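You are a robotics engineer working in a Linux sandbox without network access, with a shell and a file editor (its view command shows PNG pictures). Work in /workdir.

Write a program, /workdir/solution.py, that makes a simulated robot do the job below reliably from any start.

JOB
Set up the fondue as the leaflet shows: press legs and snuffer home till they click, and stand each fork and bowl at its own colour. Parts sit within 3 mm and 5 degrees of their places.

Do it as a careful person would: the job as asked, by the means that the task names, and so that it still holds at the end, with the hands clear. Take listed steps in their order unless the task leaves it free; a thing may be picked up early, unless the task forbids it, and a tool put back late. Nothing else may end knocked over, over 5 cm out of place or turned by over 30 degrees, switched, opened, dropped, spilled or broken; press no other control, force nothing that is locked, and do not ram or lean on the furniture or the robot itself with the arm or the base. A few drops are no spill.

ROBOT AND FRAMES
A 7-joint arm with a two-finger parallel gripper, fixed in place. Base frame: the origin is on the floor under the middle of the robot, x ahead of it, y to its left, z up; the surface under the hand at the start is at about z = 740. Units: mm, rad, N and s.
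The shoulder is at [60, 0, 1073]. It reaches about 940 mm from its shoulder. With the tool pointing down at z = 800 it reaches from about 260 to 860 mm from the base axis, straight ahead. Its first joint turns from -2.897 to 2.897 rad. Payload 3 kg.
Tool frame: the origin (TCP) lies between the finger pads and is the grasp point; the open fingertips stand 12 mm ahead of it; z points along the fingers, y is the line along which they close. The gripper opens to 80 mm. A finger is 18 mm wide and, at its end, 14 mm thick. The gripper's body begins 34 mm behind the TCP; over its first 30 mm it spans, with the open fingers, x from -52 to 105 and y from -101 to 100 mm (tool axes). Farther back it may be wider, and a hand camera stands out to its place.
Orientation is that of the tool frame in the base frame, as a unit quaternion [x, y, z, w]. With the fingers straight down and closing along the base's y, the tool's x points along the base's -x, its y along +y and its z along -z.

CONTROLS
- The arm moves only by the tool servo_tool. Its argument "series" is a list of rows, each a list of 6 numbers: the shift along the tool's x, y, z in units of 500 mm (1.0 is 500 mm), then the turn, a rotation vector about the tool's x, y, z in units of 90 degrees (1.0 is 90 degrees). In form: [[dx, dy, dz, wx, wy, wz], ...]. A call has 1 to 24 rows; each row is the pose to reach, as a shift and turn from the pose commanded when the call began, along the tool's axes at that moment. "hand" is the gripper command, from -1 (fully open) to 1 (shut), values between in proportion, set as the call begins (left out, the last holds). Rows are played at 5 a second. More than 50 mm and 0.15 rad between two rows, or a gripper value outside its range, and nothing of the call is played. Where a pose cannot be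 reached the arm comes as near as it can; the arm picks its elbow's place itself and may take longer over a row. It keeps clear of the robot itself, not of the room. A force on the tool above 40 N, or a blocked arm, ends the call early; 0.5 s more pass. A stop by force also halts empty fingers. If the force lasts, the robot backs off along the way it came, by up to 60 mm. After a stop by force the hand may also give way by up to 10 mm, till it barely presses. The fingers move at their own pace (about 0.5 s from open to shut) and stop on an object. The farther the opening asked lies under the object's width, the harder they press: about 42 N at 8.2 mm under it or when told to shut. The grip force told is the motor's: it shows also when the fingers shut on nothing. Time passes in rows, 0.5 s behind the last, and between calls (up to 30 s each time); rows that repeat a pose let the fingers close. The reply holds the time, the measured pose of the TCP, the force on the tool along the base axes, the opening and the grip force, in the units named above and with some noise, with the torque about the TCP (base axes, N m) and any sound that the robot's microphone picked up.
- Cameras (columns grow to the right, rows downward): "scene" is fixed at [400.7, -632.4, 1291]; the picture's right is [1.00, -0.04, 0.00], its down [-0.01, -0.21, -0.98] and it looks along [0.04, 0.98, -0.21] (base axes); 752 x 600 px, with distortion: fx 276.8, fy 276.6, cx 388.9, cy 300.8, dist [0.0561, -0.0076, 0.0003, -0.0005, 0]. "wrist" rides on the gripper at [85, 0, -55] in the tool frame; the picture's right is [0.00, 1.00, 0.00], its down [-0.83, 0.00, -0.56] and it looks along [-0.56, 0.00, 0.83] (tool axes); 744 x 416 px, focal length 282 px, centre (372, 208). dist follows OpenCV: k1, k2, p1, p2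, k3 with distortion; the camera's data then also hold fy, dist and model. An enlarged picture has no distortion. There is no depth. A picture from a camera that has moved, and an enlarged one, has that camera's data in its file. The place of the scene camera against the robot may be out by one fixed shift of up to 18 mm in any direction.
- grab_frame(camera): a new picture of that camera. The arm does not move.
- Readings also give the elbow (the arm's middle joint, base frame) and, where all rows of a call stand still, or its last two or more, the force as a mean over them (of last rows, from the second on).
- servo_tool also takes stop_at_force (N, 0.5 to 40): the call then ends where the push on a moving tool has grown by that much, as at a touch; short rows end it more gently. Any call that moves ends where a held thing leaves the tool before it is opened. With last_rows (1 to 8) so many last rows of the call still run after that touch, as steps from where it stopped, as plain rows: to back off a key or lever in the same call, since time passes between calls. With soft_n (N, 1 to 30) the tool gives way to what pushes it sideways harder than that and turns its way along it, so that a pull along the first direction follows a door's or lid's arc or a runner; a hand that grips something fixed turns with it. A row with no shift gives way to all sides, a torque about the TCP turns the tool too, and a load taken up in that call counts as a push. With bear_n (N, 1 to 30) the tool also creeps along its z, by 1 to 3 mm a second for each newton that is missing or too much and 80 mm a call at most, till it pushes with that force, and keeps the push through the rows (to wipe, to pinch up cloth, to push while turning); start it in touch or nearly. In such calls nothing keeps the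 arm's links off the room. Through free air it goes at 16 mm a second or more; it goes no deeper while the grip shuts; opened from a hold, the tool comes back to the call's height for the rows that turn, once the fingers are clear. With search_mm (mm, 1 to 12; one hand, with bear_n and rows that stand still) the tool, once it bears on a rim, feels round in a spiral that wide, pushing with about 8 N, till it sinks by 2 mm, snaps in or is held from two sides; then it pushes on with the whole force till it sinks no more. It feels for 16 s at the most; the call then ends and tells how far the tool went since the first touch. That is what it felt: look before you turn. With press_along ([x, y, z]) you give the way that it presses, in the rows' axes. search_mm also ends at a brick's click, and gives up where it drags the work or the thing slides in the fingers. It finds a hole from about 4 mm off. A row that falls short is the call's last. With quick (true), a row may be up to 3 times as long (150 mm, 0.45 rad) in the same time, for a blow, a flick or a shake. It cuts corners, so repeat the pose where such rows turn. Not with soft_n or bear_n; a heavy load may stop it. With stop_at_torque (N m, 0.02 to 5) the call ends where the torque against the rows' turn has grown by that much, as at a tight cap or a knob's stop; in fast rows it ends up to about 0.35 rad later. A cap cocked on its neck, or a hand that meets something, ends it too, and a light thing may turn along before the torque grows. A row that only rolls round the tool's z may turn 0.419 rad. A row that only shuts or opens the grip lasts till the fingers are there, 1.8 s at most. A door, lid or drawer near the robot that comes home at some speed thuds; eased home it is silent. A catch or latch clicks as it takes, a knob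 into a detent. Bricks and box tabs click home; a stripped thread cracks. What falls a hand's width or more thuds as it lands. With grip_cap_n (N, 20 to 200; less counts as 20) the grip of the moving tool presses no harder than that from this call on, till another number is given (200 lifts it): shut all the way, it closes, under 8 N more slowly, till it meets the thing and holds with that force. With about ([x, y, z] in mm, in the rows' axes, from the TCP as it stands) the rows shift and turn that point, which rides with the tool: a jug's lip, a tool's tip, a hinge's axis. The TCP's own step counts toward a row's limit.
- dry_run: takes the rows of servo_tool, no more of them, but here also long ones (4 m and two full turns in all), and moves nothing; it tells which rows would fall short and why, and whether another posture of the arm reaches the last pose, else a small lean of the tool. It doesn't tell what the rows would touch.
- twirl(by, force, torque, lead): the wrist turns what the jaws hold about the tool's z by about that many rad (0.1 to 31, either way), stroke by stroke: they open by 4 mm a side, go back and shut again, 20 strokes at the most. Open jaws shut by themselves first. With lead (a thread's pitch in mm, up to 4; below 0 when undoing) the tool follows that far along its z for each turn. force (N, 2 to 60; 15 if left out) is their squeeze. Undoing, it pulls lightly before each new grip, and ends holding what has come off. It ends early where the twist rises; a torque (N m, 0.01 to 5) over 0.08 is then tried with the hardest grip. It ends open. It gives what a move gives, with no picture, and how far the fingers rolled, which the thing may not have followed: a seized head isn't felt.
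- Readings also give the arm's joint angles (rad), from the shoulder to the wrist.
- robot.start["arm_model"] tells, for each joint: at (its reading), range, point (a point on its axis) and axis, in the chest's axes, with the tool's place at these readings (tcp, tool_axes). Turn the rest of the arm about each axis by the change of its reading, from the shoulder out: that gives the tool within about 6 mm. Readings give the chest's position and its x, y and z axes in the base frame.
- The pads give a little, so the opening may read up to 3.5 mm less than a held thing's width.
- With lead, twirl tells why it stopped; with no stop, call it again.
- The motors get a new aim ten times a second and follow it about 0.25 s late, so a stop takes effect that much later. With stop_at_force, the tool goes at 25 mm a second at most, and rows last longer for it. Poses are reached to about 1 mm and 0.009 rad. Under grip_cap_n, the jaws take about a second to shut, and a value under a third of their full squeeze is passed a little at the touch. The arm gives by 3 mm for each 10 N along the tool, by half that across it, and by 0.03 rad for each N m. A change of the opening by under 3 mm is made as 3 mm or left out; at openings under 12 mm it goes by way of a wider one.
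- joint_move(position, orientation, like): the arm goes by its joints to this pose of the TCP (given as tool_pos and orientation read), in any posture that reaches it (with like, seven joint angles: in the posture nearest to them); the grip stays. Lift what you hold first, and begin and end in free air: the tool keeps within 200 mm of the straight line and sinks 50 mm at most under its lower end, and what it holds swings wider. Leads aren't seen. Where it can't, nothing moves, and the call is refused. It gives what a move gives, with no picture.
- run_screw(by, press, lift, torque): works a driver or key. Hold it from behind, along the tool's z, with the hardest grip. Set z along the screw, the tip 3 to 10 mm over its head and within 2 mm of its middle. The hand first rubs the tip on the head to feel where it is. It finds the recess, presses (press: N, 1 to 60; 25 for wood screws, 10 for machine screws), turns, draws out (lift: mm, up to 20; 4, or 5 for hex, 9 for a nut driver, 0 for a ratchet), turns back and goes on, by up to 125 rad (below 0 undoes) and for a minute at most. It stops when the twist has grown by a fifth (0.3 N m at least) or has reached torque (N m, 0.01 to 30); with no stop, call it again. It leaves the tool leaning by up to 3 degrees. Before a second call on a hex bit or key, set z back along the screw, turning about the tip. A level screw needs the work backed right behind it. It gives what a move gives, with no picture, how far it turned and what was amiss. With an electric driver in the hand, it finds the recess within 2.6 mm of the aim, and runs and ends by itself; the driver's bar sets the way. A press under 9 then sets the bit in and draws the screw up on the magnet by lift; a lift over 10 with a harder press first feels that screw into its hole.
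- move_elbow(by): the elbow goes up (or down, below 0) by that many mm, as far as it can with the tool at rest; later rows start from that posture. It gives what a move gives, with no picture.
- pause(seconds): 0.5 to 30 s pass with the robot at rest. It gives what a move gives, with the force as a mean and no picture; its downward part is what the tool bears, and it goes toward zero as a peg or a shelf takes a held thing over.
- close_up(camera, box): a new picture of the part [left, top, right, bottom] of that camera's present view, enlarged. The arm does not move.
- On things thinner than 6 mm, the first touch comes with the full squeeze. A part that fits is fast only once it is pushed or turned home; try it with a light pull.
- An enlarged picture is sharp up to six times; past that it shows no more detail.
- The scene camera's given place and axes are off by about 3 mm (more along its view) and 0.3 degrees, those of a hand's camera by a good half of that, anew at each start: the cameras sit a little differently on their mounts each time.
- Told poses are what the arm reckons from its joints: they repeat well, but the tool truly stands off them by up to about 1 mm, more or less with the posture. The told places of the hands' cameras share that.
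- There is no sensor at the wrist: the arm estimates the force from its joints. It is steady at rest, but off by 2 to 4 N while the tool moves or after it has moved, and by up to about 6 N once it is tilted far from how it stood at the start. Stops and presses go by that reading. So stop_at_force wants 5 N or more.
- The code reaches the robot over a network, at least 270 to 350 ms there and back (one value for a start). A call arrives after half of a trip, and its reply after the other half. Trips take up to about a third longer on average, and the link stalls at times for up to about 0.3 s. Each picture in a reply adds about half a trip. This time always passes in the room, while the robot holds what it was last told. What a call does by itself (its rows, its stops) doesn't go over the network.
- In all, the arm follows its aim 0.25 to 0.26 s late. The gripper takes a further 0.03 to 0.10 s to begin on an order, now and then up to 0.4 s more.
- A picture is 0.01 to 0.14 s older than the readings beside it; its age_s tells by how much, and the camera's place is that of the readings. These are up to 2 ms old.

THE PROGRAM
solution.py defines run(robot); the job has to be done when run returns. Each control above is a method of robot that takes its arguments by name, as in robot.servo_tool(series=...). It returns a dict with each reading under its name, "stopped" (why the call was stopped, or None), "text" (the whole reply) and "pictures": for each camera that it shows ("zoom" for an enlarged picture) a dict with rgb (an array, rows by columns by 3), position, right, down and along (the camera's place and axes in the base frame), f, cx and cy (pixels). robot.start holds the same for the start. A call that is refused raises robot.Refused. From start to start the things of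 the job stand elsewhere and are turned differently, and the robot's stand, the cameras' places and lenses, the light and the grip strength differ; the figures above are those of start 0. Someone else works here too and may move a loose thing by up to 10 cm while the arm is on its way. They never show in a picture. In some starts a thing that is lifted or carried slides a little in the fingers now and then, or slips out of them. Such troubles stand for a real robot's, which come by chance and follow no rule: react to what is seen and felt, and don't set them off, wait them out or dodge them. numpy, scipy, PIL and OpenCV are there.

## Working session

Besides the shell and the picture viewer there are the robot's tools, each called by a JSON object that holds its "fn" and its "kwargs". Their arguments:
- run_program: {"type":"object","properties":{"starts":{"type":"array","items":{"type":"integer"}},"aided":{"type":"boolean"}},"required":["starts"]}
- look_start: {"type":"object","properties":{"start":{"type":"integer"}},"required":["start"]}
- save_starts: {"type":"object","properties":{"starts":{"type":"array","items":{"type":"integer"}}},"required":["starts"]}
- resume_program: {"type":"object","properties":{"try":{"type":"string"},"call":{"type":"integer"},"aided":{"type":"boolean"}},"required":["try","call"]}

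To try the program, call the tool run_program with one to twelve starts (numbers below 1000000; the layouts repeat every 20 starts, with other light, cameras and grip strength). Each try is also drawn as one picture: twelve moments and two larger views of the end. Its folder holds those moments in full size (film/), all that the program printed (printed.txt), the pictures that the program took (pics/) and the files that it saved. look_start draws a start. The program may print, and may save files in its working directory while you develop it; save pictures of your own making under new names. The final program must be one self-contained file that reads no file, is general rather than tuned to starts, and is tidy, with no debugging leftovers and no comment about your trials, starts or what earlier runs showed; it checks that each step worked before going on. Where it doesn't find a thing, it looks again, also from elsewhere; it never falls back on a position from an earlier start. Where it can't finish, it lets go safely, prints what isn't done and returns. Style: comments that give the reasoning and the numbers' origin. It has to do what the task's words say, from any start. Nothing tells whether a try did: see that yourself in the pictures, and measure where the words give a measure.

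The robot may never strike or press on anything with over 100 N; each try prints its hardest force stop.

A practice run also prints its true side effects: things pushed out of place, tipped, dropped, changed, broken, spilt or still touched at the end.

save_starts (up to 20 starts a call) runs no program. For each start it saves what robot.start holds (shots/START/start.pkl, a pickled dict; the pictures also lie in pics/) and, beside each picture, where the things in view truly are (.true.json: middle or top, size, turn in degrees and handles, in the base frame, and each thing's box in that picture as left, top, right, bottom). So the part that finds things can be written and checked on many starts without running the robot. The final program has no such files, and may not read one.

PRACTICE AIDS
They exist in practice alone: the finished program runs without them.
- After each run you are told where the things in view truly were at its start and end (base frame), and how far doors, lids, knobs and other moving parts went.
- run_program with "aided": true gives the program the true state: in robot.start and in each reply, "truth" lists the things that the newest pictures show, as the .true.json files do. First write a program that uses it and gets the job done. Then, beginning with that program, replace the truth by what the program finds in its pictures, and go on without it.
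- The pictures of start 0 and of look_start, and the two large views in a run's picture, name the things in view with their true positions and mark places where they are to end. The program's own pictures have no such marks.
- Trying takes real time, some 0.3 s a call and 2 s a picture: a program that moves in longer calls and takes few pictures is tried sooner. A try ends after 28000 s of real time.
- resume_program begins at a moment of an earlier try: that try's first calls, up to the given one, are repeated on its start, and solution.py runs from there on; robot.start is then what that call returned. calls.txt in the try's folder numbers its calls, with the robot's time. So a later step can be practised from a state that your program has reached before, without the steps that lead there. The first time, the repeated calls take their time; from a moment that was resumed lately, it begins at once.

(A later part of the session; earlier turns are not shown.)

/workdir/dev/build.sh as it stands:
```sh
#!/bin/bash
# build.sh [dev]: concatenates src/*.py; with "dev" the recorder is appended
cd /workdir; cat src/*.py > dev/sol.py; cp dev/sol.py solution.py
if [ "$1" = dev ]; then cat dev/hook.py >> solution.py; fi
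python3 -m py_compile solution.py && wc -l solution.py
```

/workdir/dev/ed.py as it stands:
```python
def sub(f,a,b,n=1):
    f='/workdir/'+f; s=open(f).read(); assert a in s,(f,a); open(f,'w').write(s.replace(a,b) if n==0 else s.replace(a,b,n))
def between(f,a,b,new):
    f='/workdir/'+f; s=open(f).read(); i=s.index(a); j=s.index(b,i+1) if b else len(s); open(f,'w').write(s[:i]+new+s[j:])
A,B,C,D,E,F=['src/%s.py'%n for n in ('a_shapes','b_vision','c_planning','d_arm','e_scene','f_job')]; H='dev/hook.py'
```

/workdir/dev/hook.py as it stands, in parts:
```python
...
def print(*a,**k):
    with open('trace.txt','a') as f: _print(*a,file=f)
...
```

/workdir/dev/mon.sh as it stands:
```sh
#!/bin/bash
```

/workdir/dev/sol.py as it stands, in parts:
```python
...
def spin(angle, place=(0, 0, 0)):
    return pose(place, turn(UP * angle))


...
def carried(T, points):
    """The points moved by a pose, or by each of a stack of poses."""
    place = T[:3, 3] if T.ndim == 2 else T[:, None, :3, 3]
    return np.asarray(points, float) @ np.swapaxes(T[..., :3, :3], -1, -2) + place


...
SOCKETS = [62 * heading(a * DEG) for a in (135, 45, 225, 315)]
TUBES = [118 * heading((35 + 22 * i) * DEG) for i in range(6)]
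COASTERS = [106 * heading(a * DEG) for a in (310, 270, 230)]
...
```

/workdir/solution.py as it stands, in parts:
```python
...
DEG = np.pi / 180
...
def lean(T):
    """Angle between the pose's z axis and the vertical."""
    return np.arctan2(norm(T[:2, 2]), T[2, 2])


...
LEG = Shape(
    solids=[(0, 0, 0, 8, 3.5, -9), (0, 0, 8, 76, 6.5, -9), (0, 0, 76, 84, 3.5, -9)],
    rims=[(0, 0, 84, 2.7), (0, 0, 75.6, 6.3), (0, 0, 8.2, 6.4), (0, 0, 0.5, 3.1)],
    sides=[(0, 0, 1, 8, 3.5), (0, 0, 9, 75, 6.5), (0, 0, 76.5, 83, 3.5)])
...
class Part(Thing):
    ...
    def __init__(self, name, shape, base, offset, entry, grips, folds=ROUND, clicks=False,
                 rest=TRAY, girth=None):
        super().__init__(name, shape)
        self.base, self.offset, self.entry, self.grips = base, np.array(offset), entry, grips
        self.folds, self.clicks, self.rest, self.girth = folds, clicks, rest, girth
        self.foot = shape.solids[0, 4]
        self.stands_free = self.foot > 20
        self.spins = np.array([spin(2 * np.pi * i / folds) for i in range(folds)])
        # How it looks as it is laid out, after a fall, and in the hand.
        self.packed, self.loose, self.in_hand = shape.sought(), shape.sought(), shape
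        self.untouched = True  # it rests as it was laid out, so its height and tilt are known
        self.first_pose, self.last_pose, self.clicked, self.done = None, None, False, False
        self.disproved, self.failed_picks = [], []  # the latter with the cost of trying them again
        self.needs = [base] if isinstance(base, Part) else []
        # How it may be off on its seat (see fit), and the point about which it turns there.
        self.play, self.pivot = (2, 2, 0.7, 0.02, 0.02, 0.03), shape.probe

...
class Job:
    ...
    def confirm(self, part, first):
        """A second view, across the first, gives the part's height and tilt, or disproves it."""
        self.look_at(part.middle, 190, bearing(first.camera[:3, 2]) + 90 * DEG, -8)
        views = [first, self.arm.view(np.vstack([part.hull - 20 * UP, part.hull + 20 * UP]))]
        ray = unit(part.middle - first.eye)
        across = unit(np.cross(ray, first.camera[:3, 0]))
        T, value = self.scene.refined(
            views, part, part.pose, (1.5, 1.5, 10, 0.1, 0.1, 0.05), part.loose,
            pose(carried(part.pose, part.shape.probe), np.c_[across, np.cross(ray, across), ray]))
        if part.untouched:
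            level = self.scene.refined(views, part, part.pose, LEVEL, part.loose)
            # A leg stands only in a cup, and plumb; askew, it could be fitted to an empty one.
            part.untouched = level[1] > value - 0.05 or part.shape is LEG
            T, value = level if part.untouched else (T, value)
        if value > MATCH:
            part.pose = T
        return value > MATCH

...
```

```bash
cd /workdir; dev/x <<'E'
from ed import *
sub(F,'''            # A leg stands only in a cup, and plumb; askew, it could be fitted to an empty one.
            part.untouched = level[1] > value - 0.05 or part.shape is LEG
''','''            # A cup lets a leg lean by 5 degrees; a fit that leans far more is on an empty cup.
            part.untouched = level[1] > value - 0.05 or part.shape is LEG and lean(T) > 8 * DEG
''')
sub(E,'''        self.foot = shape.solids[0, 4]
        self.stands_free = self.foot > 20
''','''        self.foot = shape.solids[0, 4]  # its radius at the bottom
        self.stands_free = self.foot > 20
''')
sub(E,'''        self.disproved, self.failed_picks = [], []  # the latter with the cost of trying them again
''','''        self.disproved = []  # places where it was wrongly thought to be
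        self.failed_picks = []  # tool poses, each with the cost of trying it again
''')
E
dev/build.sh; awk 'length>100{print FILENAME": "FNR}' solution.py; rm -r /tmp/src_v038; cp -r src /tmp/src_v038; cp solution.py /tmp/solution_v038.py; tail -3 solution.py; cat dev/mon.sh
```

```text
2058 solution.py
        print("Not set up:", ", ".join(missing) or "anything")
    else:
        print("The fondue is set up.")
#!/bin/bash
```

{"fn": "run_program", "kwargs": {"starts": [88,89,90,91,92,93,94,95,96,97,98,99]}}

```text
start 88: the program ran to its end; ended at 1407 s after 920 calls; force stops 0; side effects: none; picture: runs/038_start88/film.png
truly, at the start (base frame, mm): fondue board middle [502.0, 361.0, 777.0], turned -45.0 degrees; fondue burner middle [686.0, -14.0, 761.0], turned -45.0 degrees; pot ring middle [610.0, 111.0, 756.0], turned -45.0 degrees; fondue pot middle [734.0, 225.0, 781.0], turned -45.0 degrees; fondue fork middle [188.0, 648.0, 764.0], turned -44.0 degrees; fondue fork middle [211.0, 626.0, 764.0], turned -44.0 degrees; fondue fork middle [233.0, 605.0, 764.0], turned -44.0 degrees; fondue fork middle [255.0, 583.0, 764.0], turned -44.0 degrees; fondue fork middle [278.0, 562.0, 764.0], turned -44.0 degrees; fondue fork middle [300.0, 540.0, 764.0], turned -44.0 degrees; sauce bowl middle [274.0, 426.0, 762.0], turned -44.0 degrees; sauce bowl middle [344.0, 498.0, 762.0], turned -44.0 degrees; sauce bowl middle [413.0, 570.0, 762.0], turned -44.0 degrees; burner snuffer middle [750.0, 49.0, 757.0], turned -45.0 degrees; stove leg middle [794.0, 125.0, 786.0], turned -45.0 degrees; stove leg middle [825.0, 94.0, 786.0], turned -45.0 degrees
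truly, at the end (base frame, mm): fondue board middle [503.0, 361.0, 777.0], turned -45.0 degrees; fondue burner middle [502.0, 362.0, 777.0], turned -45.0 degrees; pot ring middle [503.0, 361.0, 842.0], turned -44.0 degrees; fondue pot middle [503.0, 361.0, 878.0], turned -45.0 degrees; fondue fork middle [481.0, 477.0, 865.0], turned 11.0 degrees; fondue fork middle [526.0, 476.0, 865.0], turned 27.0 degrees; fondue fork middle [569.0, 459.0, 865.0], turned 45.0 degrees; fondue fork middle [600.0, 426.0, 865.0], turned 42.0 degrees; fondue fork middle [619.0, 386.0, 865.0], turned 27.0 degrees; fondue fork middle [618.0, 342.0, 865.0], turned -122.0 degrees; sauce bowl middle [396.0, 351.0, 778.0], turned -42.0 degrees; sauce bowl middle [428.0, 286.0, 778.0], turned 23.0 degrees; sauce bowl middle [493.0, 255.0, 778.0], turned 10.0 degrees; burner snuffer middle [502.0, 362.0, 800.0], turned -41.0 degrees; stove leg middle [565.0, 361.0, 803.0], turned -51.0 degrees; stove leg middle [441.0, 361.0, 803.0], turned -47.0 degrees
The fondue is set up.

start 89: the program ran to its end; ended at 1499 s after 924 calls; force stops 0; side effects: none; picture: runs/038_start89/film.png
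truly, at the start (base frame, mm): fondue board middle [510.0, 50.0, 777.0], turned -90.0 degrees; fondue burner middle [375.0, -345.0, 761.0], turned -90.0 degrees; pot ring middle [410.0, -203.0, 756.0], turned -90.0 degrees; fondue pot middle [578.0, -210.0, 781.0], turned -90.0 degrees; fondue fork middle [475.0, 478.0, 764.0], turned -91.0 degrees; fondue fork middle [475.0, 447.0, 764.0], turned -91.0 degrees; fondue fork middle [474.0, 416.0, 764.0], turned -91.0 degrees; fondue fork middle [473.0, 385.0, 764.0], turned -91.0 degrees; fondue fork middle [473.0, 354.0, 764.0], turned -91.0 degrees; fondue fork middle [472.0, 323.0, 764.0], turned -91.0 degrees; sauce bowl middle [370.0, 264.0, 762.0], turned -91.0 degrees; sauce bowl middle [470.0, 262.0, 762.0], turned -91.0 degrees; sauce bowl middle [570.0, 260.0, 762.0], turned -91.0 degrees; burner snuffer middle [465.0, -345.0, 757.0], turned -90.0 degrees; stove leg middle [550.0, -323.0, 786.0], turned -90.0 degrees; stove leg middle [550.0, -367.0, 786.0], turned -90.0 degrees
truly, at the end (base frame, mm): fondue board middle [511.0, 51.0, 777.0], turned -90.0 degrees; fondue burner middle [510.0, 52.0, 777.0], turned -88.0 degrees; pot ring middle [511.0, 51.0, 842.0], turned -90.0 degrees; fondue pot middle [511.0, 50.0, 878.0], turned -90.0 degrees; fondue fork middle [579.0, 147.0, 865.0], turned -46.0 degrees; fondue fork middle [609.0, 116.0, 865.0], turned -21.0 degrees; fondue fork middle [626.0, 74.0, 865.0], turned -5.0 degrees; fondue fork middle [626.0, 29.0, 865.0], turned 1.0 degrees; fondue fork middle [608.0, -12.0, 865.0], turned 52.0 degrees; fondue fork middle [578.0, -45.0, 865.0], turned -135.0 degrees; sauce bowl middle [429.0, 120.0, 778.0], turned -89.0 degrees; sauce bowl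 middle [404.0, 51.0, 778.0], turned -145.0 degrees; sauce bowl middle [429.0, -18.0, 778.0], turned -119.0 degrees; burner snuffer middle [510.0, 52.0, 800.0], turned -89.0 degrees; stove leg middle [555.0, 7.0, 803.0], turned -95.0 degrees; stove leg middle [467.0, 7.0, 803.0], turned -92.0 degrees
green bowl: it is not between the fingers
The fondue is set up.

start 90: the program ran to its end; ended at 1778 s after 1136 calls; force stops 0; side effects: none; picture: runs/038_start90/film.png
truly, at the start (base frame, mm): fondue board middle [387.0, 532.0, 777.0], turned -45.0 degrees; fondue burner middle [580.0, 163.0, 761.0], turned -45.0 degrees; pot ring middle [504.0, 288.0, 756.0], turned -45.0 degrees; fondue pot middle [628.0, 402.0, 781.0], turned -45.0 degrees; fondue fork middle [63.0, 813.0, 764.0], turned -43.0 degrees; fondue fork middle [86.0, 792.0, 764.0], turned -43.0 degrees; fondue fork middle [109.0, 771.0, 764.0], turned -43.0 degrees; fondue fork middle [131.0, 750.0, 764.0], turned -43.0 degrees; fondue fork middle [154.0, 729.0, 764.0], turned -43.0 degrees; fondue fork middle [177.0, 708.0, 764.0], turned -43.0 degrees; sauce bowl middle [153.0, 593.0, 762.0], turned -43.0 degrees; sauce bowl middle [222.0, 666.0, 762.0], turned -43.0 degrees; sauce bowl middle [290.0, 739.0, 762.0], turned -43.0 degrees; burner snuffer middle [643.0, 226.0, 757.0], turned -45.0 degrees; stove leg middle [688.0, 302.0, 786.0], turned -45.0 degrees; stove leg middle [719.0, 271.0, 786.0], turned -45.0 degrees
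truly, at the end (base frame, mm): fondue board middle [387.0, 533.0, 777.0], turned -46.0 degrees; pot ring middle [388.0, 533.0, 842.0], turned -46.0 degrees; fondue pot middle [388.0, 533.0, 878.0], turned -45.0 degrees; fondue fork middle [368.0, 648.0, 865.0], turned 84.0 degrees; fondue fork middle [413.0, 648.0, 865.0], turned 56.0 degrees; fondue fork middle [454.0, 630.0, 865.0], turned 52.0 degrees; fondue fork middle [485.0, 598.0, 865.0], turned 55.0 degrees; fondue fork middle [503.0, 557.0, 865.0], turned 41.0 degrees; fondue fork middle [502.0, 512.0, 865.0], turned -104.0 degrees; sauce bowl middle [280.0, 525.0, 778.0], turned -99.0 degrees; sauce bowl middle [311.0, 458.0, 778.0], turned -26.0 degrees; sauce bowl middle [376.0, 427.0, 778.0], turned 27.0 degrees; fondue leaflet middle [578.0, 768.0, 873.0], turned -44.0 degrees; fondue stove parts tray middle [597.0, 307.0, 755.0], turned -45.0 degrees; fondue forks tray middle [149.0, 734.0, 752.0], turned -43.0 degrees
burner: the fingers met something
leg 1: stopped in row 5: the held thing left the tool
The fondue is set up.

start 91: the program ran to its end; ended at 1780 s after 1215 calls; force stops 0; side effects: none; picture: runs/038_start91/film.png
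truly, at the start (base frame, mm): fondue board middle [502.0, 361.0, 777.0], turned -45.0 degrees; fondue burner middle [686.0, -14.0, 761.0], turned -45.0 degrees; pot ring middle [610.0, 111.0, 756.0], turned -45.0 degrees; fondue pot middle [734.0, 225.0, 781.0], turned -45.0 degrees; fondue fork middle [180.0, 636.0, 764.0], turned -46.0 degrees; fondue fork middle [201.0, 614.0, 764.0], turned -46.0 degrees; fondue fork middle [223.0, 592.0, 764.0], turned -46.0 degrees; fondue fork middle [245.0, 570.0, 764.0], turned -46.0 degrees; fondue fork middle [267.0, 548.0, 764.0], turned -46.0 degrees; fondue fork middle [288.0, 526.0, 764.0], turned -46.0 degrees; sauce bowl middle [260.0, 412.0, 762.0], turned -46.0 degrees; sauce bowl middle [331.0, 482.0, 762.0], turned -46.0 degrees; sauce bowl middle [402.0, 552.0, 762.0], turned -46.0 degrees; burner snuffer middle [750.0, 49.0, 757.0], turned -45.0 degrees; stove leg middle [794.0, 125.0, 786.0], turned -45.0 degrees; stove leg middle [825.0, 94.0, 786.0], turned -45.0 degrees
truly, at the end (base frame, mm): fondue board middle [502.0, 360.0, 777.0], turned -45.0 degrees; fondue burner middle [503.0, 361.0, 777.0], turned -47.0 degrees; pot ring middle [503.0, 360.0, 842.0], turned -45.0 degrees; fondue pot middle [503.0, 360.0, 878.0], turned -45.0 degrees; fondue fork middle [483.0, 477.0, 865.0], turned 2.0 degrees; fondue fork middle [528.0, 475.0, 865.0], turned 48.0 degrees; fondue fork middle [569.0, 459.0, 865.0], turned 45.0 degrees; fondue fork middle [600.0, 426.0, 865.0], turned 46.0 degrees; fondue fork middle [618.0, 385.0, 865.0], turned 30.0 degrees; fondue fork middle [618.0, 339.0, 865.0], turned -131.0 degrees; sauce bowl middle [396.0, 351.0, 778.0], turned -48.0 degrees; sauce bowl middle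 [428.0, 286.0, 778.0], turned 22.0 degrees; sauce bowl middle [493.0, 254.0, 778.0], turned 50.0 degrees; stove leg middle [502.0, 422.0, 803.0], turned -47.0 degrees; stove leg middle [440.0, 361.0, 803.0], turned -39.0 degrees; fondue leaflet middle [722.0, 577.0, 873.0], turned -36.0 degrees
blue fork: stopped in row 6: the held thing left the tool
The fondue is set up.

start 92: the program ran to its end; ended at 2002 s after 1453 calls; force stops 0; side effects: none; picture: runs/038_start92/film.png
truly, at the start (base frame, mm): fondue board middle [431.0, 431.0, 777.0], turned -45.0 degrees; fondue burner middle [615.0, 57.0, 761.0], turned -45.0 degrees; pot ring middle [540.0, 182.0, 756.0], turned -45.0 degrees; fondue pot middle [663.0, 296.0, 781.0], turned -45.0 degrees; fondue fork middle [116.0, 719.0, 764.0], turned -45.0 degrees; fondue fork middle [138.0, 697.0, 764.0], turned -45.0 degrees; fondue fork middle [161.0, 675.0, 764.0], turned -45.0 degrees; fondue fork middle [183.0, 653.0, 764.0], turned -45.0 degrees; fondue fork middle [205.0, 631.0, 764.0], turned -45.0 degrees; fondue fork middle [227.0, 610.0, 764.0], turned -45.0 degrees; sauce bowl middle [200.0, 496.0, 762.0], turned -45.0 degrees; sauce bowl middle [270.0, 567.0, 762.0], turned -45.0 degrees; sauce bowl middle [340.0, 638.0, 762.0], turned -45.0 degrees; burner snuffer middle [679.0, 120.0, 757.0], turned -45.0 degrees; stove leg middle [723.0, 196.0, 786.0], turned -45.0 degrees; stove leg middle [754.0, 165.0, 786.0], turned -45.0 degrees
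truly, at the end (base frame, mm): fondue board middle [432.0, 433.0, 777.0], turned -46.0 degrees; fondue burner middle [432.0, 433.0, 777.0], turned -43.0 degrees; pot ring middle [433.0, 433.0, 842.0], turned -45.0 degrees; fondue pot middle [433.0, 433.0, 878.0], turned -45.0 degrees; fondue fork middle [414.0, 548.0, 865.0], turned 36.0 degrees; fondue fork middle [457.0, 547.0, 865.0], turned 45.0 degrees; fondue fork middle [500.0, 531.0, 865.0], turned 40.0 degrees; fondue fork middle [532.0, 498.0, 865.0], turned 39.0 degrees; fondue fork middle [548.0, 456.0, 865.0], turned 113.0 degrees; fondue fork middle [548.0, 412.0, 865.0], turned -117.0 degrees; sauce bowl middle [325.0, 425.0, 778.0], turned -97.0 degrees; sauce bowl middle [357.0, 359.0, 778.0], turned -38.0 degrees; sauce bowl middle [422.0, 327.0, 778.0], turned 21.0 degrees; burner snuffer middle [432.0, 433.0, 800.0], turned -45.0 degrees; stove leg middle [494.0, 432.0, 803.0], turned -55.0 degrees; stove leg middle [370.0, 433.0, 803.0], turned -37.0 degrees
leg 1: stopped in row 4: the held thing left the tool
The fondue is set up.

start 93: the program ran to its end; ended at 1643 s after 972 calls; force stops 0; side effects: none; picture: runs/038_start93/film.png
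truly, at the start (base frame, mm): fondue board middle [453.0, 50.0, 777.0], turned -91.0 degrees; fondue burner middle [325.0, -345.0, 761.0], turned -90.0 degrees; pot ring middle [360.0, -203.0, 756.0], turned -90.0 degrees; fondue pot middle [528.0, -210.0, 781.0], turned -90.0 degrees; fondue fork middle [421.0, 478.0, 764.0], turned -89.0 degrees; fondue fork middle [422.0, 447.0, 764.0], turned -89.0 degrees; fondue fork middle [422.0, 416.0, 764.0], turned -89.0 degrees; fondue fork middle [423.0, 385.0, 764.0], turned -89.0 degrees; fondue fork middle [423.0, 354.0, 764.0], turned -89.0 degrees; fondue fork middle [423.0, 323.0, 764.0], turned -89.0 degrees; sauce bowl middle [324.0, 261.0, 762.0], turned -89.0 degrees; sauce bowl middle [424.0, 262.0, 762.0], turned -89.0 degrees; sauce bowl middle [524.0, 263.0, 762.0], turned -89.0 degrees; burner snuffer middle [415.0, -345.0, 757.0], turned -90.0 degrees; stove leg middle [500.0, -323.0, 786.0], turned -90.0 degrees; stove leg middle [500.0, -367.0, 786.0], turned -90.0 degrees
truly, at the end (base frame, mm): fondue board middle [452.0, 50.0, 777.0], turned -91.0 degrees; fondue burner middle [452.0, 51.0, 777.0], turned -88.0 degrees; pot ring middle [452.0, 50.0, 842.0], turned -91.0 degrees; fondue pot middle [453.0, 51.0, 878.0], turned 89.0 degrees; fondue fork middle [520.0, 146.0, 865.0], turned -28.0 degrees; fondue fork middle [551.0, 114.0, 865.0], turned -31.0 degrees; fondue fork middle [567.0, 73.0, 865.0], turned -1.0 degrees; fondue fork middle [568.0, 27.0, 865.0], turned -2.0 degrees; fondue fork middle [550.0, -14.0, 865.0], turned 60.0 degrees; fondue fork middle [518.0, -47.0, 865.0], turned -135.0 degrees; sauce bowl middle [371.0, 120.0, 778.0], turned -87.0 degrees; sauce bowl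 middle [345.0, 52.0, 778.0], turned -11.0 degrees; sauce bowl middle [370.0, -18.0, 778.0], turned -4.0 degrees; burner snuffer middle [452.0, 51.0, 800.0], turned -92.0 degrees; stove leg middle [495.0, 6.0, 803.0], turned -92.0 degrees; stove leg middle [408.0, 95.0, 803.0], turned -37.0 degrees
The fondue is set up.

start 94: the program ran to its end; ended at 2089 s after 1405 calls; force stops 0; side effects: none; picture: runs/038_start94/film.png
truly, at the start (base frame, mm): fondue board middle [501.0, 50.0, 777.0], turned -89.0 degrees; fondue burner middle [375.0, -345.0, 761.0], turned -90.0 degrees; pot ring middle [410.0, -203.0, 756.0], turned -90.0 degrees; fondue pot middle [578.0, -210.0, 781.0], turned -90.0 degrees; fondue fork middle [479.0, 488.0, 764.0], turned -88.0 degrees; fondue fork middle [480.0, 457.0, 764.0], turned -88.0 degrees; fondue fork middle [481.0, 426.0, 764.0], turned -88.0 degrees; fondue fork middle [482.0, 395.0, 764.0], turned -88.0 degrees; fondue fork middle [483.0, 364.0, 764.0], turned -88.0 degrees; fondue fork middle [484.0, 333.0, 764.0], turned -88.0 degrees; sauce bowl middle [386.0, 269.0, 762.0], turned -88.0 degrees; sauce bowl middle [486.0, 272.0, 762.0], turned -88.0 degrees; sauce bowl middle [586.0, 275.0, 762.0], turned -88.0 degrees; burner snuffer middle [465.0, -345.0, 757.0], turned -90.0 degrees; stove leg middle [550.0, -323.0, 786.0], turned -90.0 degrees; stove leg middle [550.0, -367.0, 786.0], turned -90.0 degrees
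truly, at the end (base frame, mm): fondue board middle [501.0, 50.0, 777.0], turned -88.0 degrees; fondue burner middle [501.0, 49.0, 777.0], turned -88.0 degrees; pot ring middle [501.0, 49.0, 842.0], turned -88.0 degrees; fondue pot middle [502.0, 49.0, 878.0], turned 92.0 degrees; fondue fork middle [567.0, 148.0, 865.0], turned -37.0 degrees; fondue fork middle [599.0, 117.0, 865.0], turned 132.0 degrees; fondue fork middle [616.0, 75.0, 865.0], turned -76.0 degrees; fondue fork middle [618.0, 32.0, 865.0], turned 68.0 degrees; fondue fork middle [602.0, -11.0, 865.0], turned 67.0 degrees; fondue fork middle [572.0, -44.0, 865.0], turned -141.0 degrees; sauce bowl middle [418.0, 117.0, 778.0], turned -86.0 degrees; sauce bowl middle [395.0, 47.0, 778.0], turned -83.0 degrees; sauce bowl middle [422.0, -21.0, 778.0], turned 10.0 degrees; stove leg middle [547.0, 7.0, 803.0], turned -89.0 degrees; stove leg middle [459.0, 5.0, 803.0], turned -91.0 degrees; fondue leaflet middle [821.0, 95.0, 873.0], turned -83.0 degrees
blue fork: no grip takes it to its seat
The fondue is set up.

start 95: the program ran to its end; ended at 1325 s after 806 calls; force stops 0; side effects: none; picture: runs/038_start95/film.png
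truly, at the start (base frame, mm): fondue board middle [425.0, 355.0, 777.0], turned -44.0 degrees; fondue burner middle [615.0, -14.0, 761.0], turned -45.0 degrees; pot ring middle [540.0, 111.0, 756.0], turned -45.0 degrees; fondue pot middle [663.0, 225.0, 781.0], turned -45.0 degrees; fondue fork middle [95.0, 641.0, 764.0], turned -40.0 degrees; fondue fork middle [118.0, 621.0, 764.0], turned -40.0 degrees; fondue fork middle [142.0, 601.0, 764.0], turned -40.0 degrees; fondue fork middle [166.0, 581.0, 764.0], turned -40.0 degrees; fondue fork middle [189.0, 561.0, 764.0], turned -40.0 degrees; fondue fork middle [213.0, 541.0, 764.0], turned -40.0 degrees; sauce bowl middle [195.0, 425.0, 762.0], turned -40.0 degrees; sauce bowl middle [260.0, 502.0, 762.0], turned -40.0 degrees; sauce bowl middle [324.0, 578.0, 762.0], turned -40.0 degrees; burner snuffer middle [679.0, 49.0, 757.0], turned -45.0 degrees; stove leg middle [723.0, 125.0, 786.0], turned -45.0 degrees; stove leg middle [755.0, 94.0, 786.0], turned -45.0 degrees
truly, at the end (base frame, mm): fondue board middle [424.0, 354.0, 777.0], turned -44.0 degrees; fondue burner middle [423.0, 354.0, 777.0], turned -47.0 degrees; pot ring middle [424.0, 353.0, 842.0], turned -44.0 degrees; fondue pot middle [424.0, 353.0, 878.0], turned -44.0 degrees; fondue fork middle [403.0, 470.0, 865.0], turned 25.0 degrees; fondue fork middle [446.0, 470.0, 865.0], turned 66.0 degrees; fondue fork middle [488.0, 452.0, 865.0], turned 47.0 degrees; fondue fork middle [521.0, 421.0, 865.0], turned 39.0 degrees; fondue fork middle [539.0, 379.0, 865.0], turned 24.0 degrees; fondue fork middle [540.0, 335.0, 865.0], turned 6.0 degrees; sauce bowl middle [318.0, 341.0, 778.0], turned -40.0 degrees; sauce bowl middle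 [351.0, 277.0, 778.0], turned 27.0 degrees; sauce bowl middle [418.0, 247.0, 778.0], turned 44.0 degrees; burner snuffer middle [423.0, 354.0, 800.0], turned -53.0 degrees; stove leg middle [486.0, 355.0, 803.0], turned -56.0 degrees; stove leg middle [362.0, 353.0, 803.0], turned -44.0 degrees
blue fork: stopped in row 7: the held thing left the tool
The fondue is set up.

start 96: the program ran to its end; ended at 1568 s after 1082 calls; force stops 0; side effects: none; picture: runs/038_start96/film.png
truly, at the start (base frame, mm): fondue board middle [431.0, 502.0, 777.0], turned -45.0 degrees; fondue burner middle [615.0, 127.0, 761.0], turned -45.0 degrees; pot ring middle [540.0, 252.0, 756.0], turned -45.0 degrees; fondue pot middle [663.0, 366.0, 781.0], turned -45.0 degrees; fondue fork middle [103.0, 792.0, 764.0], turned -43.0 degrees; fondue fork middle [126.0, 771.0, 764.0], turned -43.0 degrees; fondue fork middle [149.0, 750.0, 764.0], turned -43.0 degrees; fondue fork middle [171.0, 729.0, 764.0], turned -43.0 degrees; fondue fork middle [194.0, 708.0, 764.0], turned -43.0 degrees; fondue fork middle [217.0, 686.0, 764.0], turned -43.0 degrees; sauce bowl middle [193.0, 572.0, 762.0], turned -43.0 degrees; sauce bowl middle [261.0, 645.0, 762.0], turned -43.0 degrees; sauce bowl middle [329.0, 718.0, 762.0], turned -43.0 degrees; burner snuffer middle [679.0, 191.0, 757.0], turned -45.0 degrees; stove leg middle [723.0, 267.0, 786.0], turned -45.0 degrees; stove leg middle [754.0, 235.0, 786.0], turned -45.0 degrees
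truly, at the end (base frame, mm): fondue board middle [431.0, 503.0, 777.0], turned -45.0 degrees; pot ring middle [432.0, 503.0, 842.0], turned -45.0 degrees; fondue pot middle [432.0, 503.0, 878.0], turned -45.0 degrees; fondue fork middle [411.0, 620.0, 865.0], turned 101.0 degrees; fondue fork middle [455.0, 618.0, 865.0], turned 56.0 degrees; fondue fork middle [497.0, 600.0, 865.0], turned 49.0 degrees; fondue fork middle [530.0, 569.0, 865.0], turned 51.0 degrees; fondue fork middle [546.0, 528.0, 865.0], turned 45.0 degrees; fondue fork middle [548.0, 483.0, 865.0], turned -115.0 degrees; sauce bowl middle [325.0, 494.0, 778.0], turned -51.0 degrees; sauce bowl middle [356.0, 427.0, 778.0], turned -28.0 degrees; sauce bowl middle [421.0, 398.0, 778.0], turned 44.0 degrees; stove leg middle [369.0, 503.0, 803.0], turned -49.0 degrees; fondue leaflet middle [666.0, 692.0, 873.0], turned -35.0 degrees; fondue stove parts tray middle [633.0, 272.0, 755.0], turned -45.0 degrees
The fondue is set up.

start 97: the program ran to its end; ended at 1624 s after 992 calls; force stops 0; side effects: none; picture: runs/038_start97/film.png
truly, at the start (base frame, mm): fondue board middle [434.0, 359.0, 777.0], turned -45.0 degrees; fondue burner middle [615.0, -14.0, 761.0], turned -45.0 degrees; pot ring middle [540.0, 111.0, 756.0], turned -45.0 degrees; fondue pot middle [663.0, 225.0, 781.0], turned -45.0 degrees; fondue fork middle [118.0, 646.0, 764.0], turned -45.0 degrees; fondue fork middle [140.0, 624.0, 764.0], turned -45.0 degrees; fondue fork middle [162.0, 602.0, 764.0], turned -45.0 degrees; fondue fork middle [184.0, 580.0, 764.0], turned -45.0 degrees; fondue fork middle [206.0, 558.0, 764.0], turned -45.0 degrees; fondue fork middle [228.0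, 536.0, 764.0], turned -45.0 degrees; sauce bowl middle [200.0, 422.0, 762.0], turned -45.0 degrees; sauce bowl middle [271.0, 493.0, 762.0], turned -45.0 degrees; sauce bowl middle [342.0, 564.0, 762.0], turned -45.0 degrees; burner snuffer middle [679.0, 49.0, 757.0], turned -45.0 degrees; stove leg middle [723.0, 125.0, 786.0], turned -45.0 degrees; stove leg middle [754.0, 94.0, 786.0], turned -45.0 degrees
truly, at the end (base frame, mm): fondue board middle [434.0, 360.0, 777.0], turned -46.0 degrees; fondue burner middle [434.0, 360.0, 777.0], turned 6.0 degrees; pot ring middle [434.0, 360.0, 842.0], turned -45.0 degrees; fondue pot middle [434.0, 361.0, 878.0], turned -46.0 degrees; fondue fork middle [415.0, 476.0, 865.0], turned -10.0 degrees; fondue fork middle [460.0, 476.0, 865.0], turned 23.0 degrees; fondue fork middle [502.0, 457.0, 865.0], turned 43.0 degrees; fondue fork middle [531.0, 425.0, 865.0], turned 45.0 degrees; fondue fork middle [550.0, 383.0, 865.0], turned 107.0 degrees; fondue fork middle [549.0, 339.0, 865.0], turned -105.0 degrees; sauce bowl middle [328.0, 352.0, 778.0], turned -45.0 degrees; sauce bowl middle [358.0, 286.0, 778.0], turned -43.0 degrees; sauce bowl middle [423.0, 254.0, 778.0], turned 70.0 degrees; burner snuffer middle [434.0, 360.0, 800.0], turned -43.0 degrees; stove leg middle [496.0, 359.0, 803.0], turned -48.0 degrees; stove leg middle [372.0, 361.0, 803.0], turned -39.0 degrees
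burner: it is not where it was
green bowl: it does not go into its seat
The fondue is set up.

start 98: the program ran to its end; ended at 1803 s after 1224 calls; force stops 1, the hardest at 40 N; side effects: none; picture: runs/038_start98/film.png
truly, at the start (base frame, mm): fondue board middle [396.0, 396.0, 777.0], turned -45.0 degrees; fondue burner middle [580.0, 21.0, 761.0], turned -45.0 degrees; pot ring middle [504.0, 146.0, 756.0], turned -45.0 degrees; fondue pot middle [628.0, 260.0, 781.0], turned -45.0 degrees; fondue fork middle [82.0, 693.0, 764.0], turned -45.0 degrees; fondue fork middle [103.0, 671.0, 764.0], turned -45.0 degrees; fondue fork middle [125.0, 649.0, 764.0], turned -45.0 degrees; fondue fork middle [147.0, 627.0, 764.0], turned -45.0 degrees; fondue fork middle [169.0, 604.0, 764.0], turned -45.0 degrees; fondue fork middle [191.0, 582.0, 764.0], turned -45.0 degrees; sauce bowl middle [162.0, 469.0, 762.0], turned -45.0 degrees; sauce bowl middle [233.0, 539.0, 762.0], turned -45.0 degrees; sauce bowl middle [305.0, 609.0, 762.0], turned -45.0 degrees; burner snuffer middle [643.0, 85.0, 757.0], turned -45.0 degrees; stove leg middle [688.0, 160.0, 786.0], turned -45.0 degrees; stove leg middle [719.0, 129.0, 786.0], turned -45.0 degrees
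truly, at the end (base frame, mm): fondue board middle [396.0, 396.0, 777.0], turned -45.0 degrees; fondue pot middle [397.0, 396.0, 878.0], turned -46.0 degrees; fondue fork middle [375.0, 512.0, 865.0], turned 68.0 degrees; fondue fork middle [420.0, 510.0, 865.0], turned 32.0 degrees; fondue fork middle [461.0, 494.0, 865.0], turned 44.0 degrees; fondue fork middle [493.0, 461.0, 865.0], turned 42.0 degrees; fondue fork middle [511.0, 421.0, 865.0], turned 103.0 degrees; fondue fork middle [511.0, 375.0, 865.0], turned -87.0 degrees; sauce bowl middle [289.0, 387.0, 778.0], turned -44.0 degrees; sauce bowl middle [320.0, 321.0, 778.0], turned 22.0 degrees; sauce bowl middle [386.0, 290.0, 778.0], turned 46.0 degrees; fondue leaflet middle [597.0, 634.0, 873.0], turned -44.0 degrees; fondue stove parts tray middle [597.0, 166.0, 755.0], turned -45.0 degrees; fondue forks tray middle [165.0, 609.0, 752.0], turned -45.0 degrees
snuffer: stopped in row 1: the force on the tool passed its limit at 40 N (the readings are from after the stop)
The fondue is set up.

start 99: the program ran to its end; ended at 1463 s after 976 calls; force stops 0; side effects: none; picture: runs/038_start99/film.png
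truly, at the start (base frame, mm): fondue board middle [566.0, 99.0, 777.0], turned -89.0 degrees; fondue burner middle [425.0, -295.0, 761.0], turned -90.0 degrees; pot ring middle [460.0, -153.0, 756.0], turned -90.0 degrees; fondue pot middle [628.0, -160.0, 781.0], turned -90.0 degrees; fondue fork middle [540.0, 523.0, 764.0], turned -90.0 degrees; fondue fork middle [540.0, 492.0, 764.0], turned -90.0 degrees; fondue fork middle [540.0, 461.0, 764.0], turned -90.0 degrees; fondue fork middle [540.0, 430.0, 764.0], turned -90.0 degrees; fondue fork middle [540.0, 399.0, 764.0], turned -90.0 degrees; fondue fork middle [540.0, 368.0, 764.0], turned -90.0 degrees; sauce bowl middle [440.0, 307.0, 762.0], turned -90.0 degrees; sauce bowl middle [540.0, 307.0, 762.0], turned -90.0 degrees; sauce bowl middle [640.0, 307.0, 762.0], turned -90.0 degrees; burner snuffer middle [515.0, -295.0, 757.0], turned -90.0 degrees; stove leg middle [600.0, -273.0, 786.0], turned -90.0 degrees; stove leg middle [600.0, -317.0, 786.0], turned -90.0 degrees
truly, at the end (base frame, mm): fondue board middle [566.0, 100.0, 777.0], turned -89.0 degrees; fondue burner middle [567.0, 101.0, 777.0], turned -45.0 degrees; pot ring middle [567.0, 99.0, 842.0], turned -89.0 degrees; fondue pot middle [566.0, 99.0, 878.0], turned -89.0 degrees; fondue fork middle [632.0, 198.0, 865.0], turned -37.0 degrees; fondue fork middle [664.0, 166.0, 865.0], turned -14.0 degrees; fondue fork middle [681.0, 124.0, 865.0], turned 2.0 degrees; fondue fork middle [682.0, 78.0, 865.0], turned -5.0 degrees; fondue fork middle [665.0, 36.0, 865.0], turned 53.0 degrees; fondue fork middle [635.0, 5.0, 865.0], turned -142.0 degrees; sauce bowl middle [484.0, 167.0, 778.0], turned -97.0 degrees; sauce bowl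 middle [460.0, 99.0, 778.0], turned -82.0 degrees; sauce bowl middle [485.0, 31.0, 778.0], turned 0.0 degrees; stove leg middle [611.0, 57.0, 803.0], turned -97.0 degrees; stove leg middle [523.0, 56.0, 803.0], turned -94.0 degrees; fondue leaflet middle [868.0, 67.0, 873.0], turned -97.0 degrees
burner: it is not where it was
The fondue is set up.
```

```bash
cd /workdir; cmp solution.py /tmp/solution_v038.py && echo unchanged; ls runs/038_start98 runs/038_start98/film; dev/x <<'E'
from sol import *
D={
88:((503,361,-45),[(502,362),(503,361),(503,361),(502,362)],[(481,477),(526,476),(569,459),(600,426),(619,386),(618,342)],[(396,351),(428,286),(493,255)],[(565,361),(441,361)]),
89:((511,51,-90),[(510,52),(511,51),(511,50),(510,52)],[(579,147),(609,116),(626,74),(626,29),(608,-12),(578,-45)],[(429,120),(404,51),(429,-18)],[(555,7),(467,7)]),
90:((387,533,-46),[(388,533),(388,533)],[(368,648),(413,648),(454,630),(485,598),(503,557),(502,512)],[(280,525),(311,458),(376,427)],[]),
91:((502,360,-45),[(503,361),(503,360),(503,360)],[(483,477),(528,475),(569,459),(600,426),(618,385),(618,339)],[(396,351),(428,286),(493,254)],[(502,422),(440,361)]),
92:((432,433,-46),[(432,433),(433,433),(433,433),(432,433)],[(414,548),(457,547),(500,531),(532,498),(548,456),(548,412)],[(325,425),(357,359),(422,327)],[(494,432),(370,433)]),
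93:((452,50,-91),[(452,51),(452,50),(453,51),(452,51)],[(520,146),(551,114),(567,73),(568,27),(550,-14),(518,-47)],[(371,120),(345,52),(370,-18)],[(495,6),(408,95)]),
94:((501,50,-88),[(501,49),(501,49),(502,49)],[(567,148),(599,117),(616,75),(618,32),(602,-11),(572,-44)],[(418,117),(395,47),(422,-21)],[(547,7),(459,5)]),
95:((424,354,-44),[(423,354),(424,353),(424,353),(423,354)],[(403,470),(446,470),(488,452),(521,421),(539,379),(540,335)],[(318,341),(351,277),(418,247)],[(486,355),(362,353)]),
96:((431,503,-45),[(432,503),(432,503)],[(411,620),(455,618),(497,600),(530,569),(546,528),(548,483)],[(325,494),(356,427),(421,398)],[(369,503)]),
97:((434,360,-46),[(434,360),(434,360),(434,361),(434,360)],[(415,476),(460,476),(502,457),(531,425),(550,383),(549,339)],[(328,352),(358,286),(423,254)],[(496,359),(372,361)]),
98:((396,396,-45),[(397,396)],[(375,512),(420,510),(461,494),(493,461),(511,421),(511,375)],[(289,387),(320,321),(386,290)],[]),
99:((566,100,-89),[(567,101),(567,99),(566,99)],[(632,198),(664,166),(681,124),(682,78),(665,36),(635,5)],[(484,167),(460,99),(485,31)],[(611,57),(523,56)])}
for s,(b,c,f,w,l) in D.items():
    def errs(a):
        B=spin(a*DEG,(b[0],b[1],0))
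        return [[norm(carried(B,np.array(seats))[:,:2]-p,axis=1).min() for p in ps] for ps,seats in ((c,[(0,0,0)]),(f,TUBES),(w,COASTERS),(l,SOCKETS))]
    # the told turn is rounded to a degree
    a=min(np.arange(b[2]-.5,b[2]+.51,.05),key=lambda a:sum(x*x for e in errs(a) for x in e))
    print(s,'max mm: centre/forks/bowls/legs',[round(float(max(e)),1) if e else None for e in errs(a)])
E
python3 - <<'E'
import cv2
print(cv2.imread('/workdir/runs/038_start98/film.png').shape)
E
```

```text
unchanged
runs/038_start98:
calls.txt
film
film.png
pics
printed.txt
solution.py

runs/038_start98/film:
00_0s.png
01_60s.png
02_109s.png
03_182s.png
04_286s.png
05_450s.png
06_622s.png
07_809s.png
08_996s.png
09_1229s.png
10_1511s.png
11_1803s.png
88 max mm: centre/forks/bowls/legs [1.4, 1.6, 1.5, 0.3]
89 max mm: centre/forks/bowls/legs [1.4, 2.3, 1.2, 0.2]
90 max mm: centre/forks/bowls/legs [1.0, 1.4, 1.3, None]
91 max mm: centre/forks/bowls/legs [1.4, 1.6, 1.4, 0.8]
92 max mm: centre/forks/bowls/legs [1.0, 1.8, 1.3, 0.7]
93 max mm: centre/forks/bowls/legs [1.4, 1.8, 1.5, 0.9]
94 max mm: centre/forks/bowls/legs [1.4, 1.3, 1.2, 1.0]
95 max mm: centre/forks/bowls/legs [1.0, 1.5, 2.0, 0.1]
96 max mm: centre/forks/bowls/legs [1.0, 1.1, 1.1, 0.1]
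97 max mm: centre/forks/bowls/legs [1.0, 1.6, 0.7, 0.2]
98 max mm: centre/forks/bowls/legs [1.0, 1.5, 1.4, None]
99 max mm: centre/forks/bowls/legs [1.4, 1.2, 0.6, 0.7]
(1000, 1280, 3)
```

View /workdir/runs/038_start98/film.png

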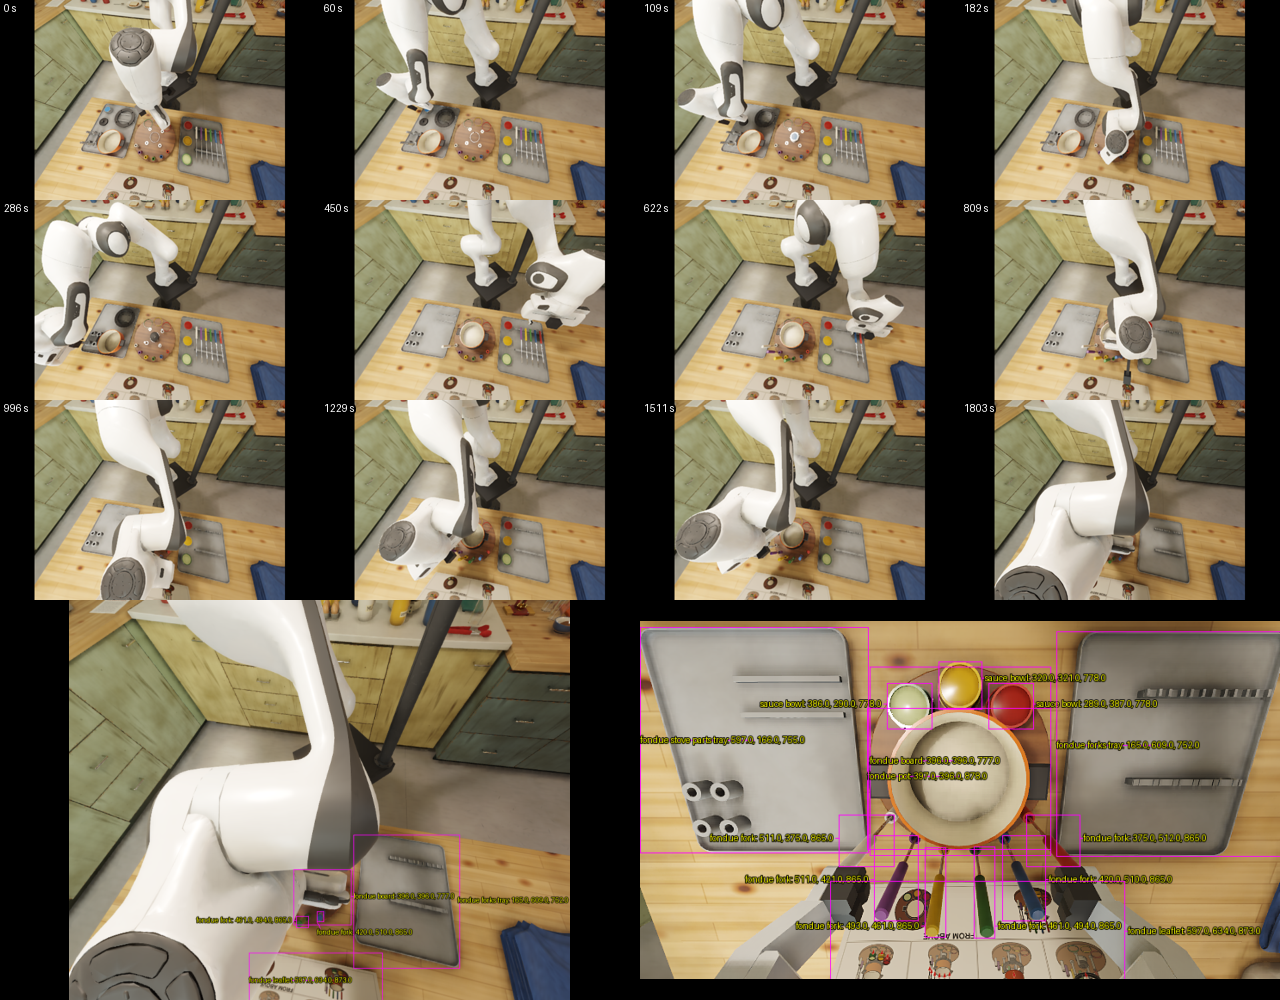

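```bash
cd /workdir && cmp solution.py /tmp/solution_v038.py && echo same && python3 - <<'E'
from PIL import Image, ImageDraw
import glob
fs=sorted(glob.glob('runs/038_start*/film.png'))
print(len(fs), Image.open(fs[0]).size)
for k in range(2):
    sheet=Image.new('RGB',(1280,1080))
    for i,f in enumerate(fs[6*k:6*k+6]):
        im=Image.open(f).convert('RGB').crop((640,620,1280,980))
        ImageDraw.Draw(im).text((560,340),f.split('/')[1][4:],fill=(255,255,0))
        sheet.paste(im,((i%2)*640,(i//2)*360))
    sheet.save(f'/tmp/ends038_{k}.png')
E
for d in runs/038_start*; do echo "== $d: $(tail -n 1 $d/printed.txt)"; done; ps -o pid,cmd -p 8829
```

```text
same
12 (1280, 1000)
== runs/038_start88: The fondue is set up.
== runs/038_start89: The fondue is set up.
== runs/038_start90: The fondue is set up.
== runs/038_start91: The fondue is set up.
== runs/038_start92: The fondue is set up.
== runs/038_start93: The fondue is set up.
== runs/038_start94: The fondue is set up.
== runs/038_start95: The fondue is set up.
== runs/038_start96: The fondue is set up.
== runs/038_start97: The fondue is set up.
== runs/038_start98: The fondue is set up.
== runs/038_start99: The fondue is set up.
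  PID CMD
 8829 bash dev/mon.sh
```

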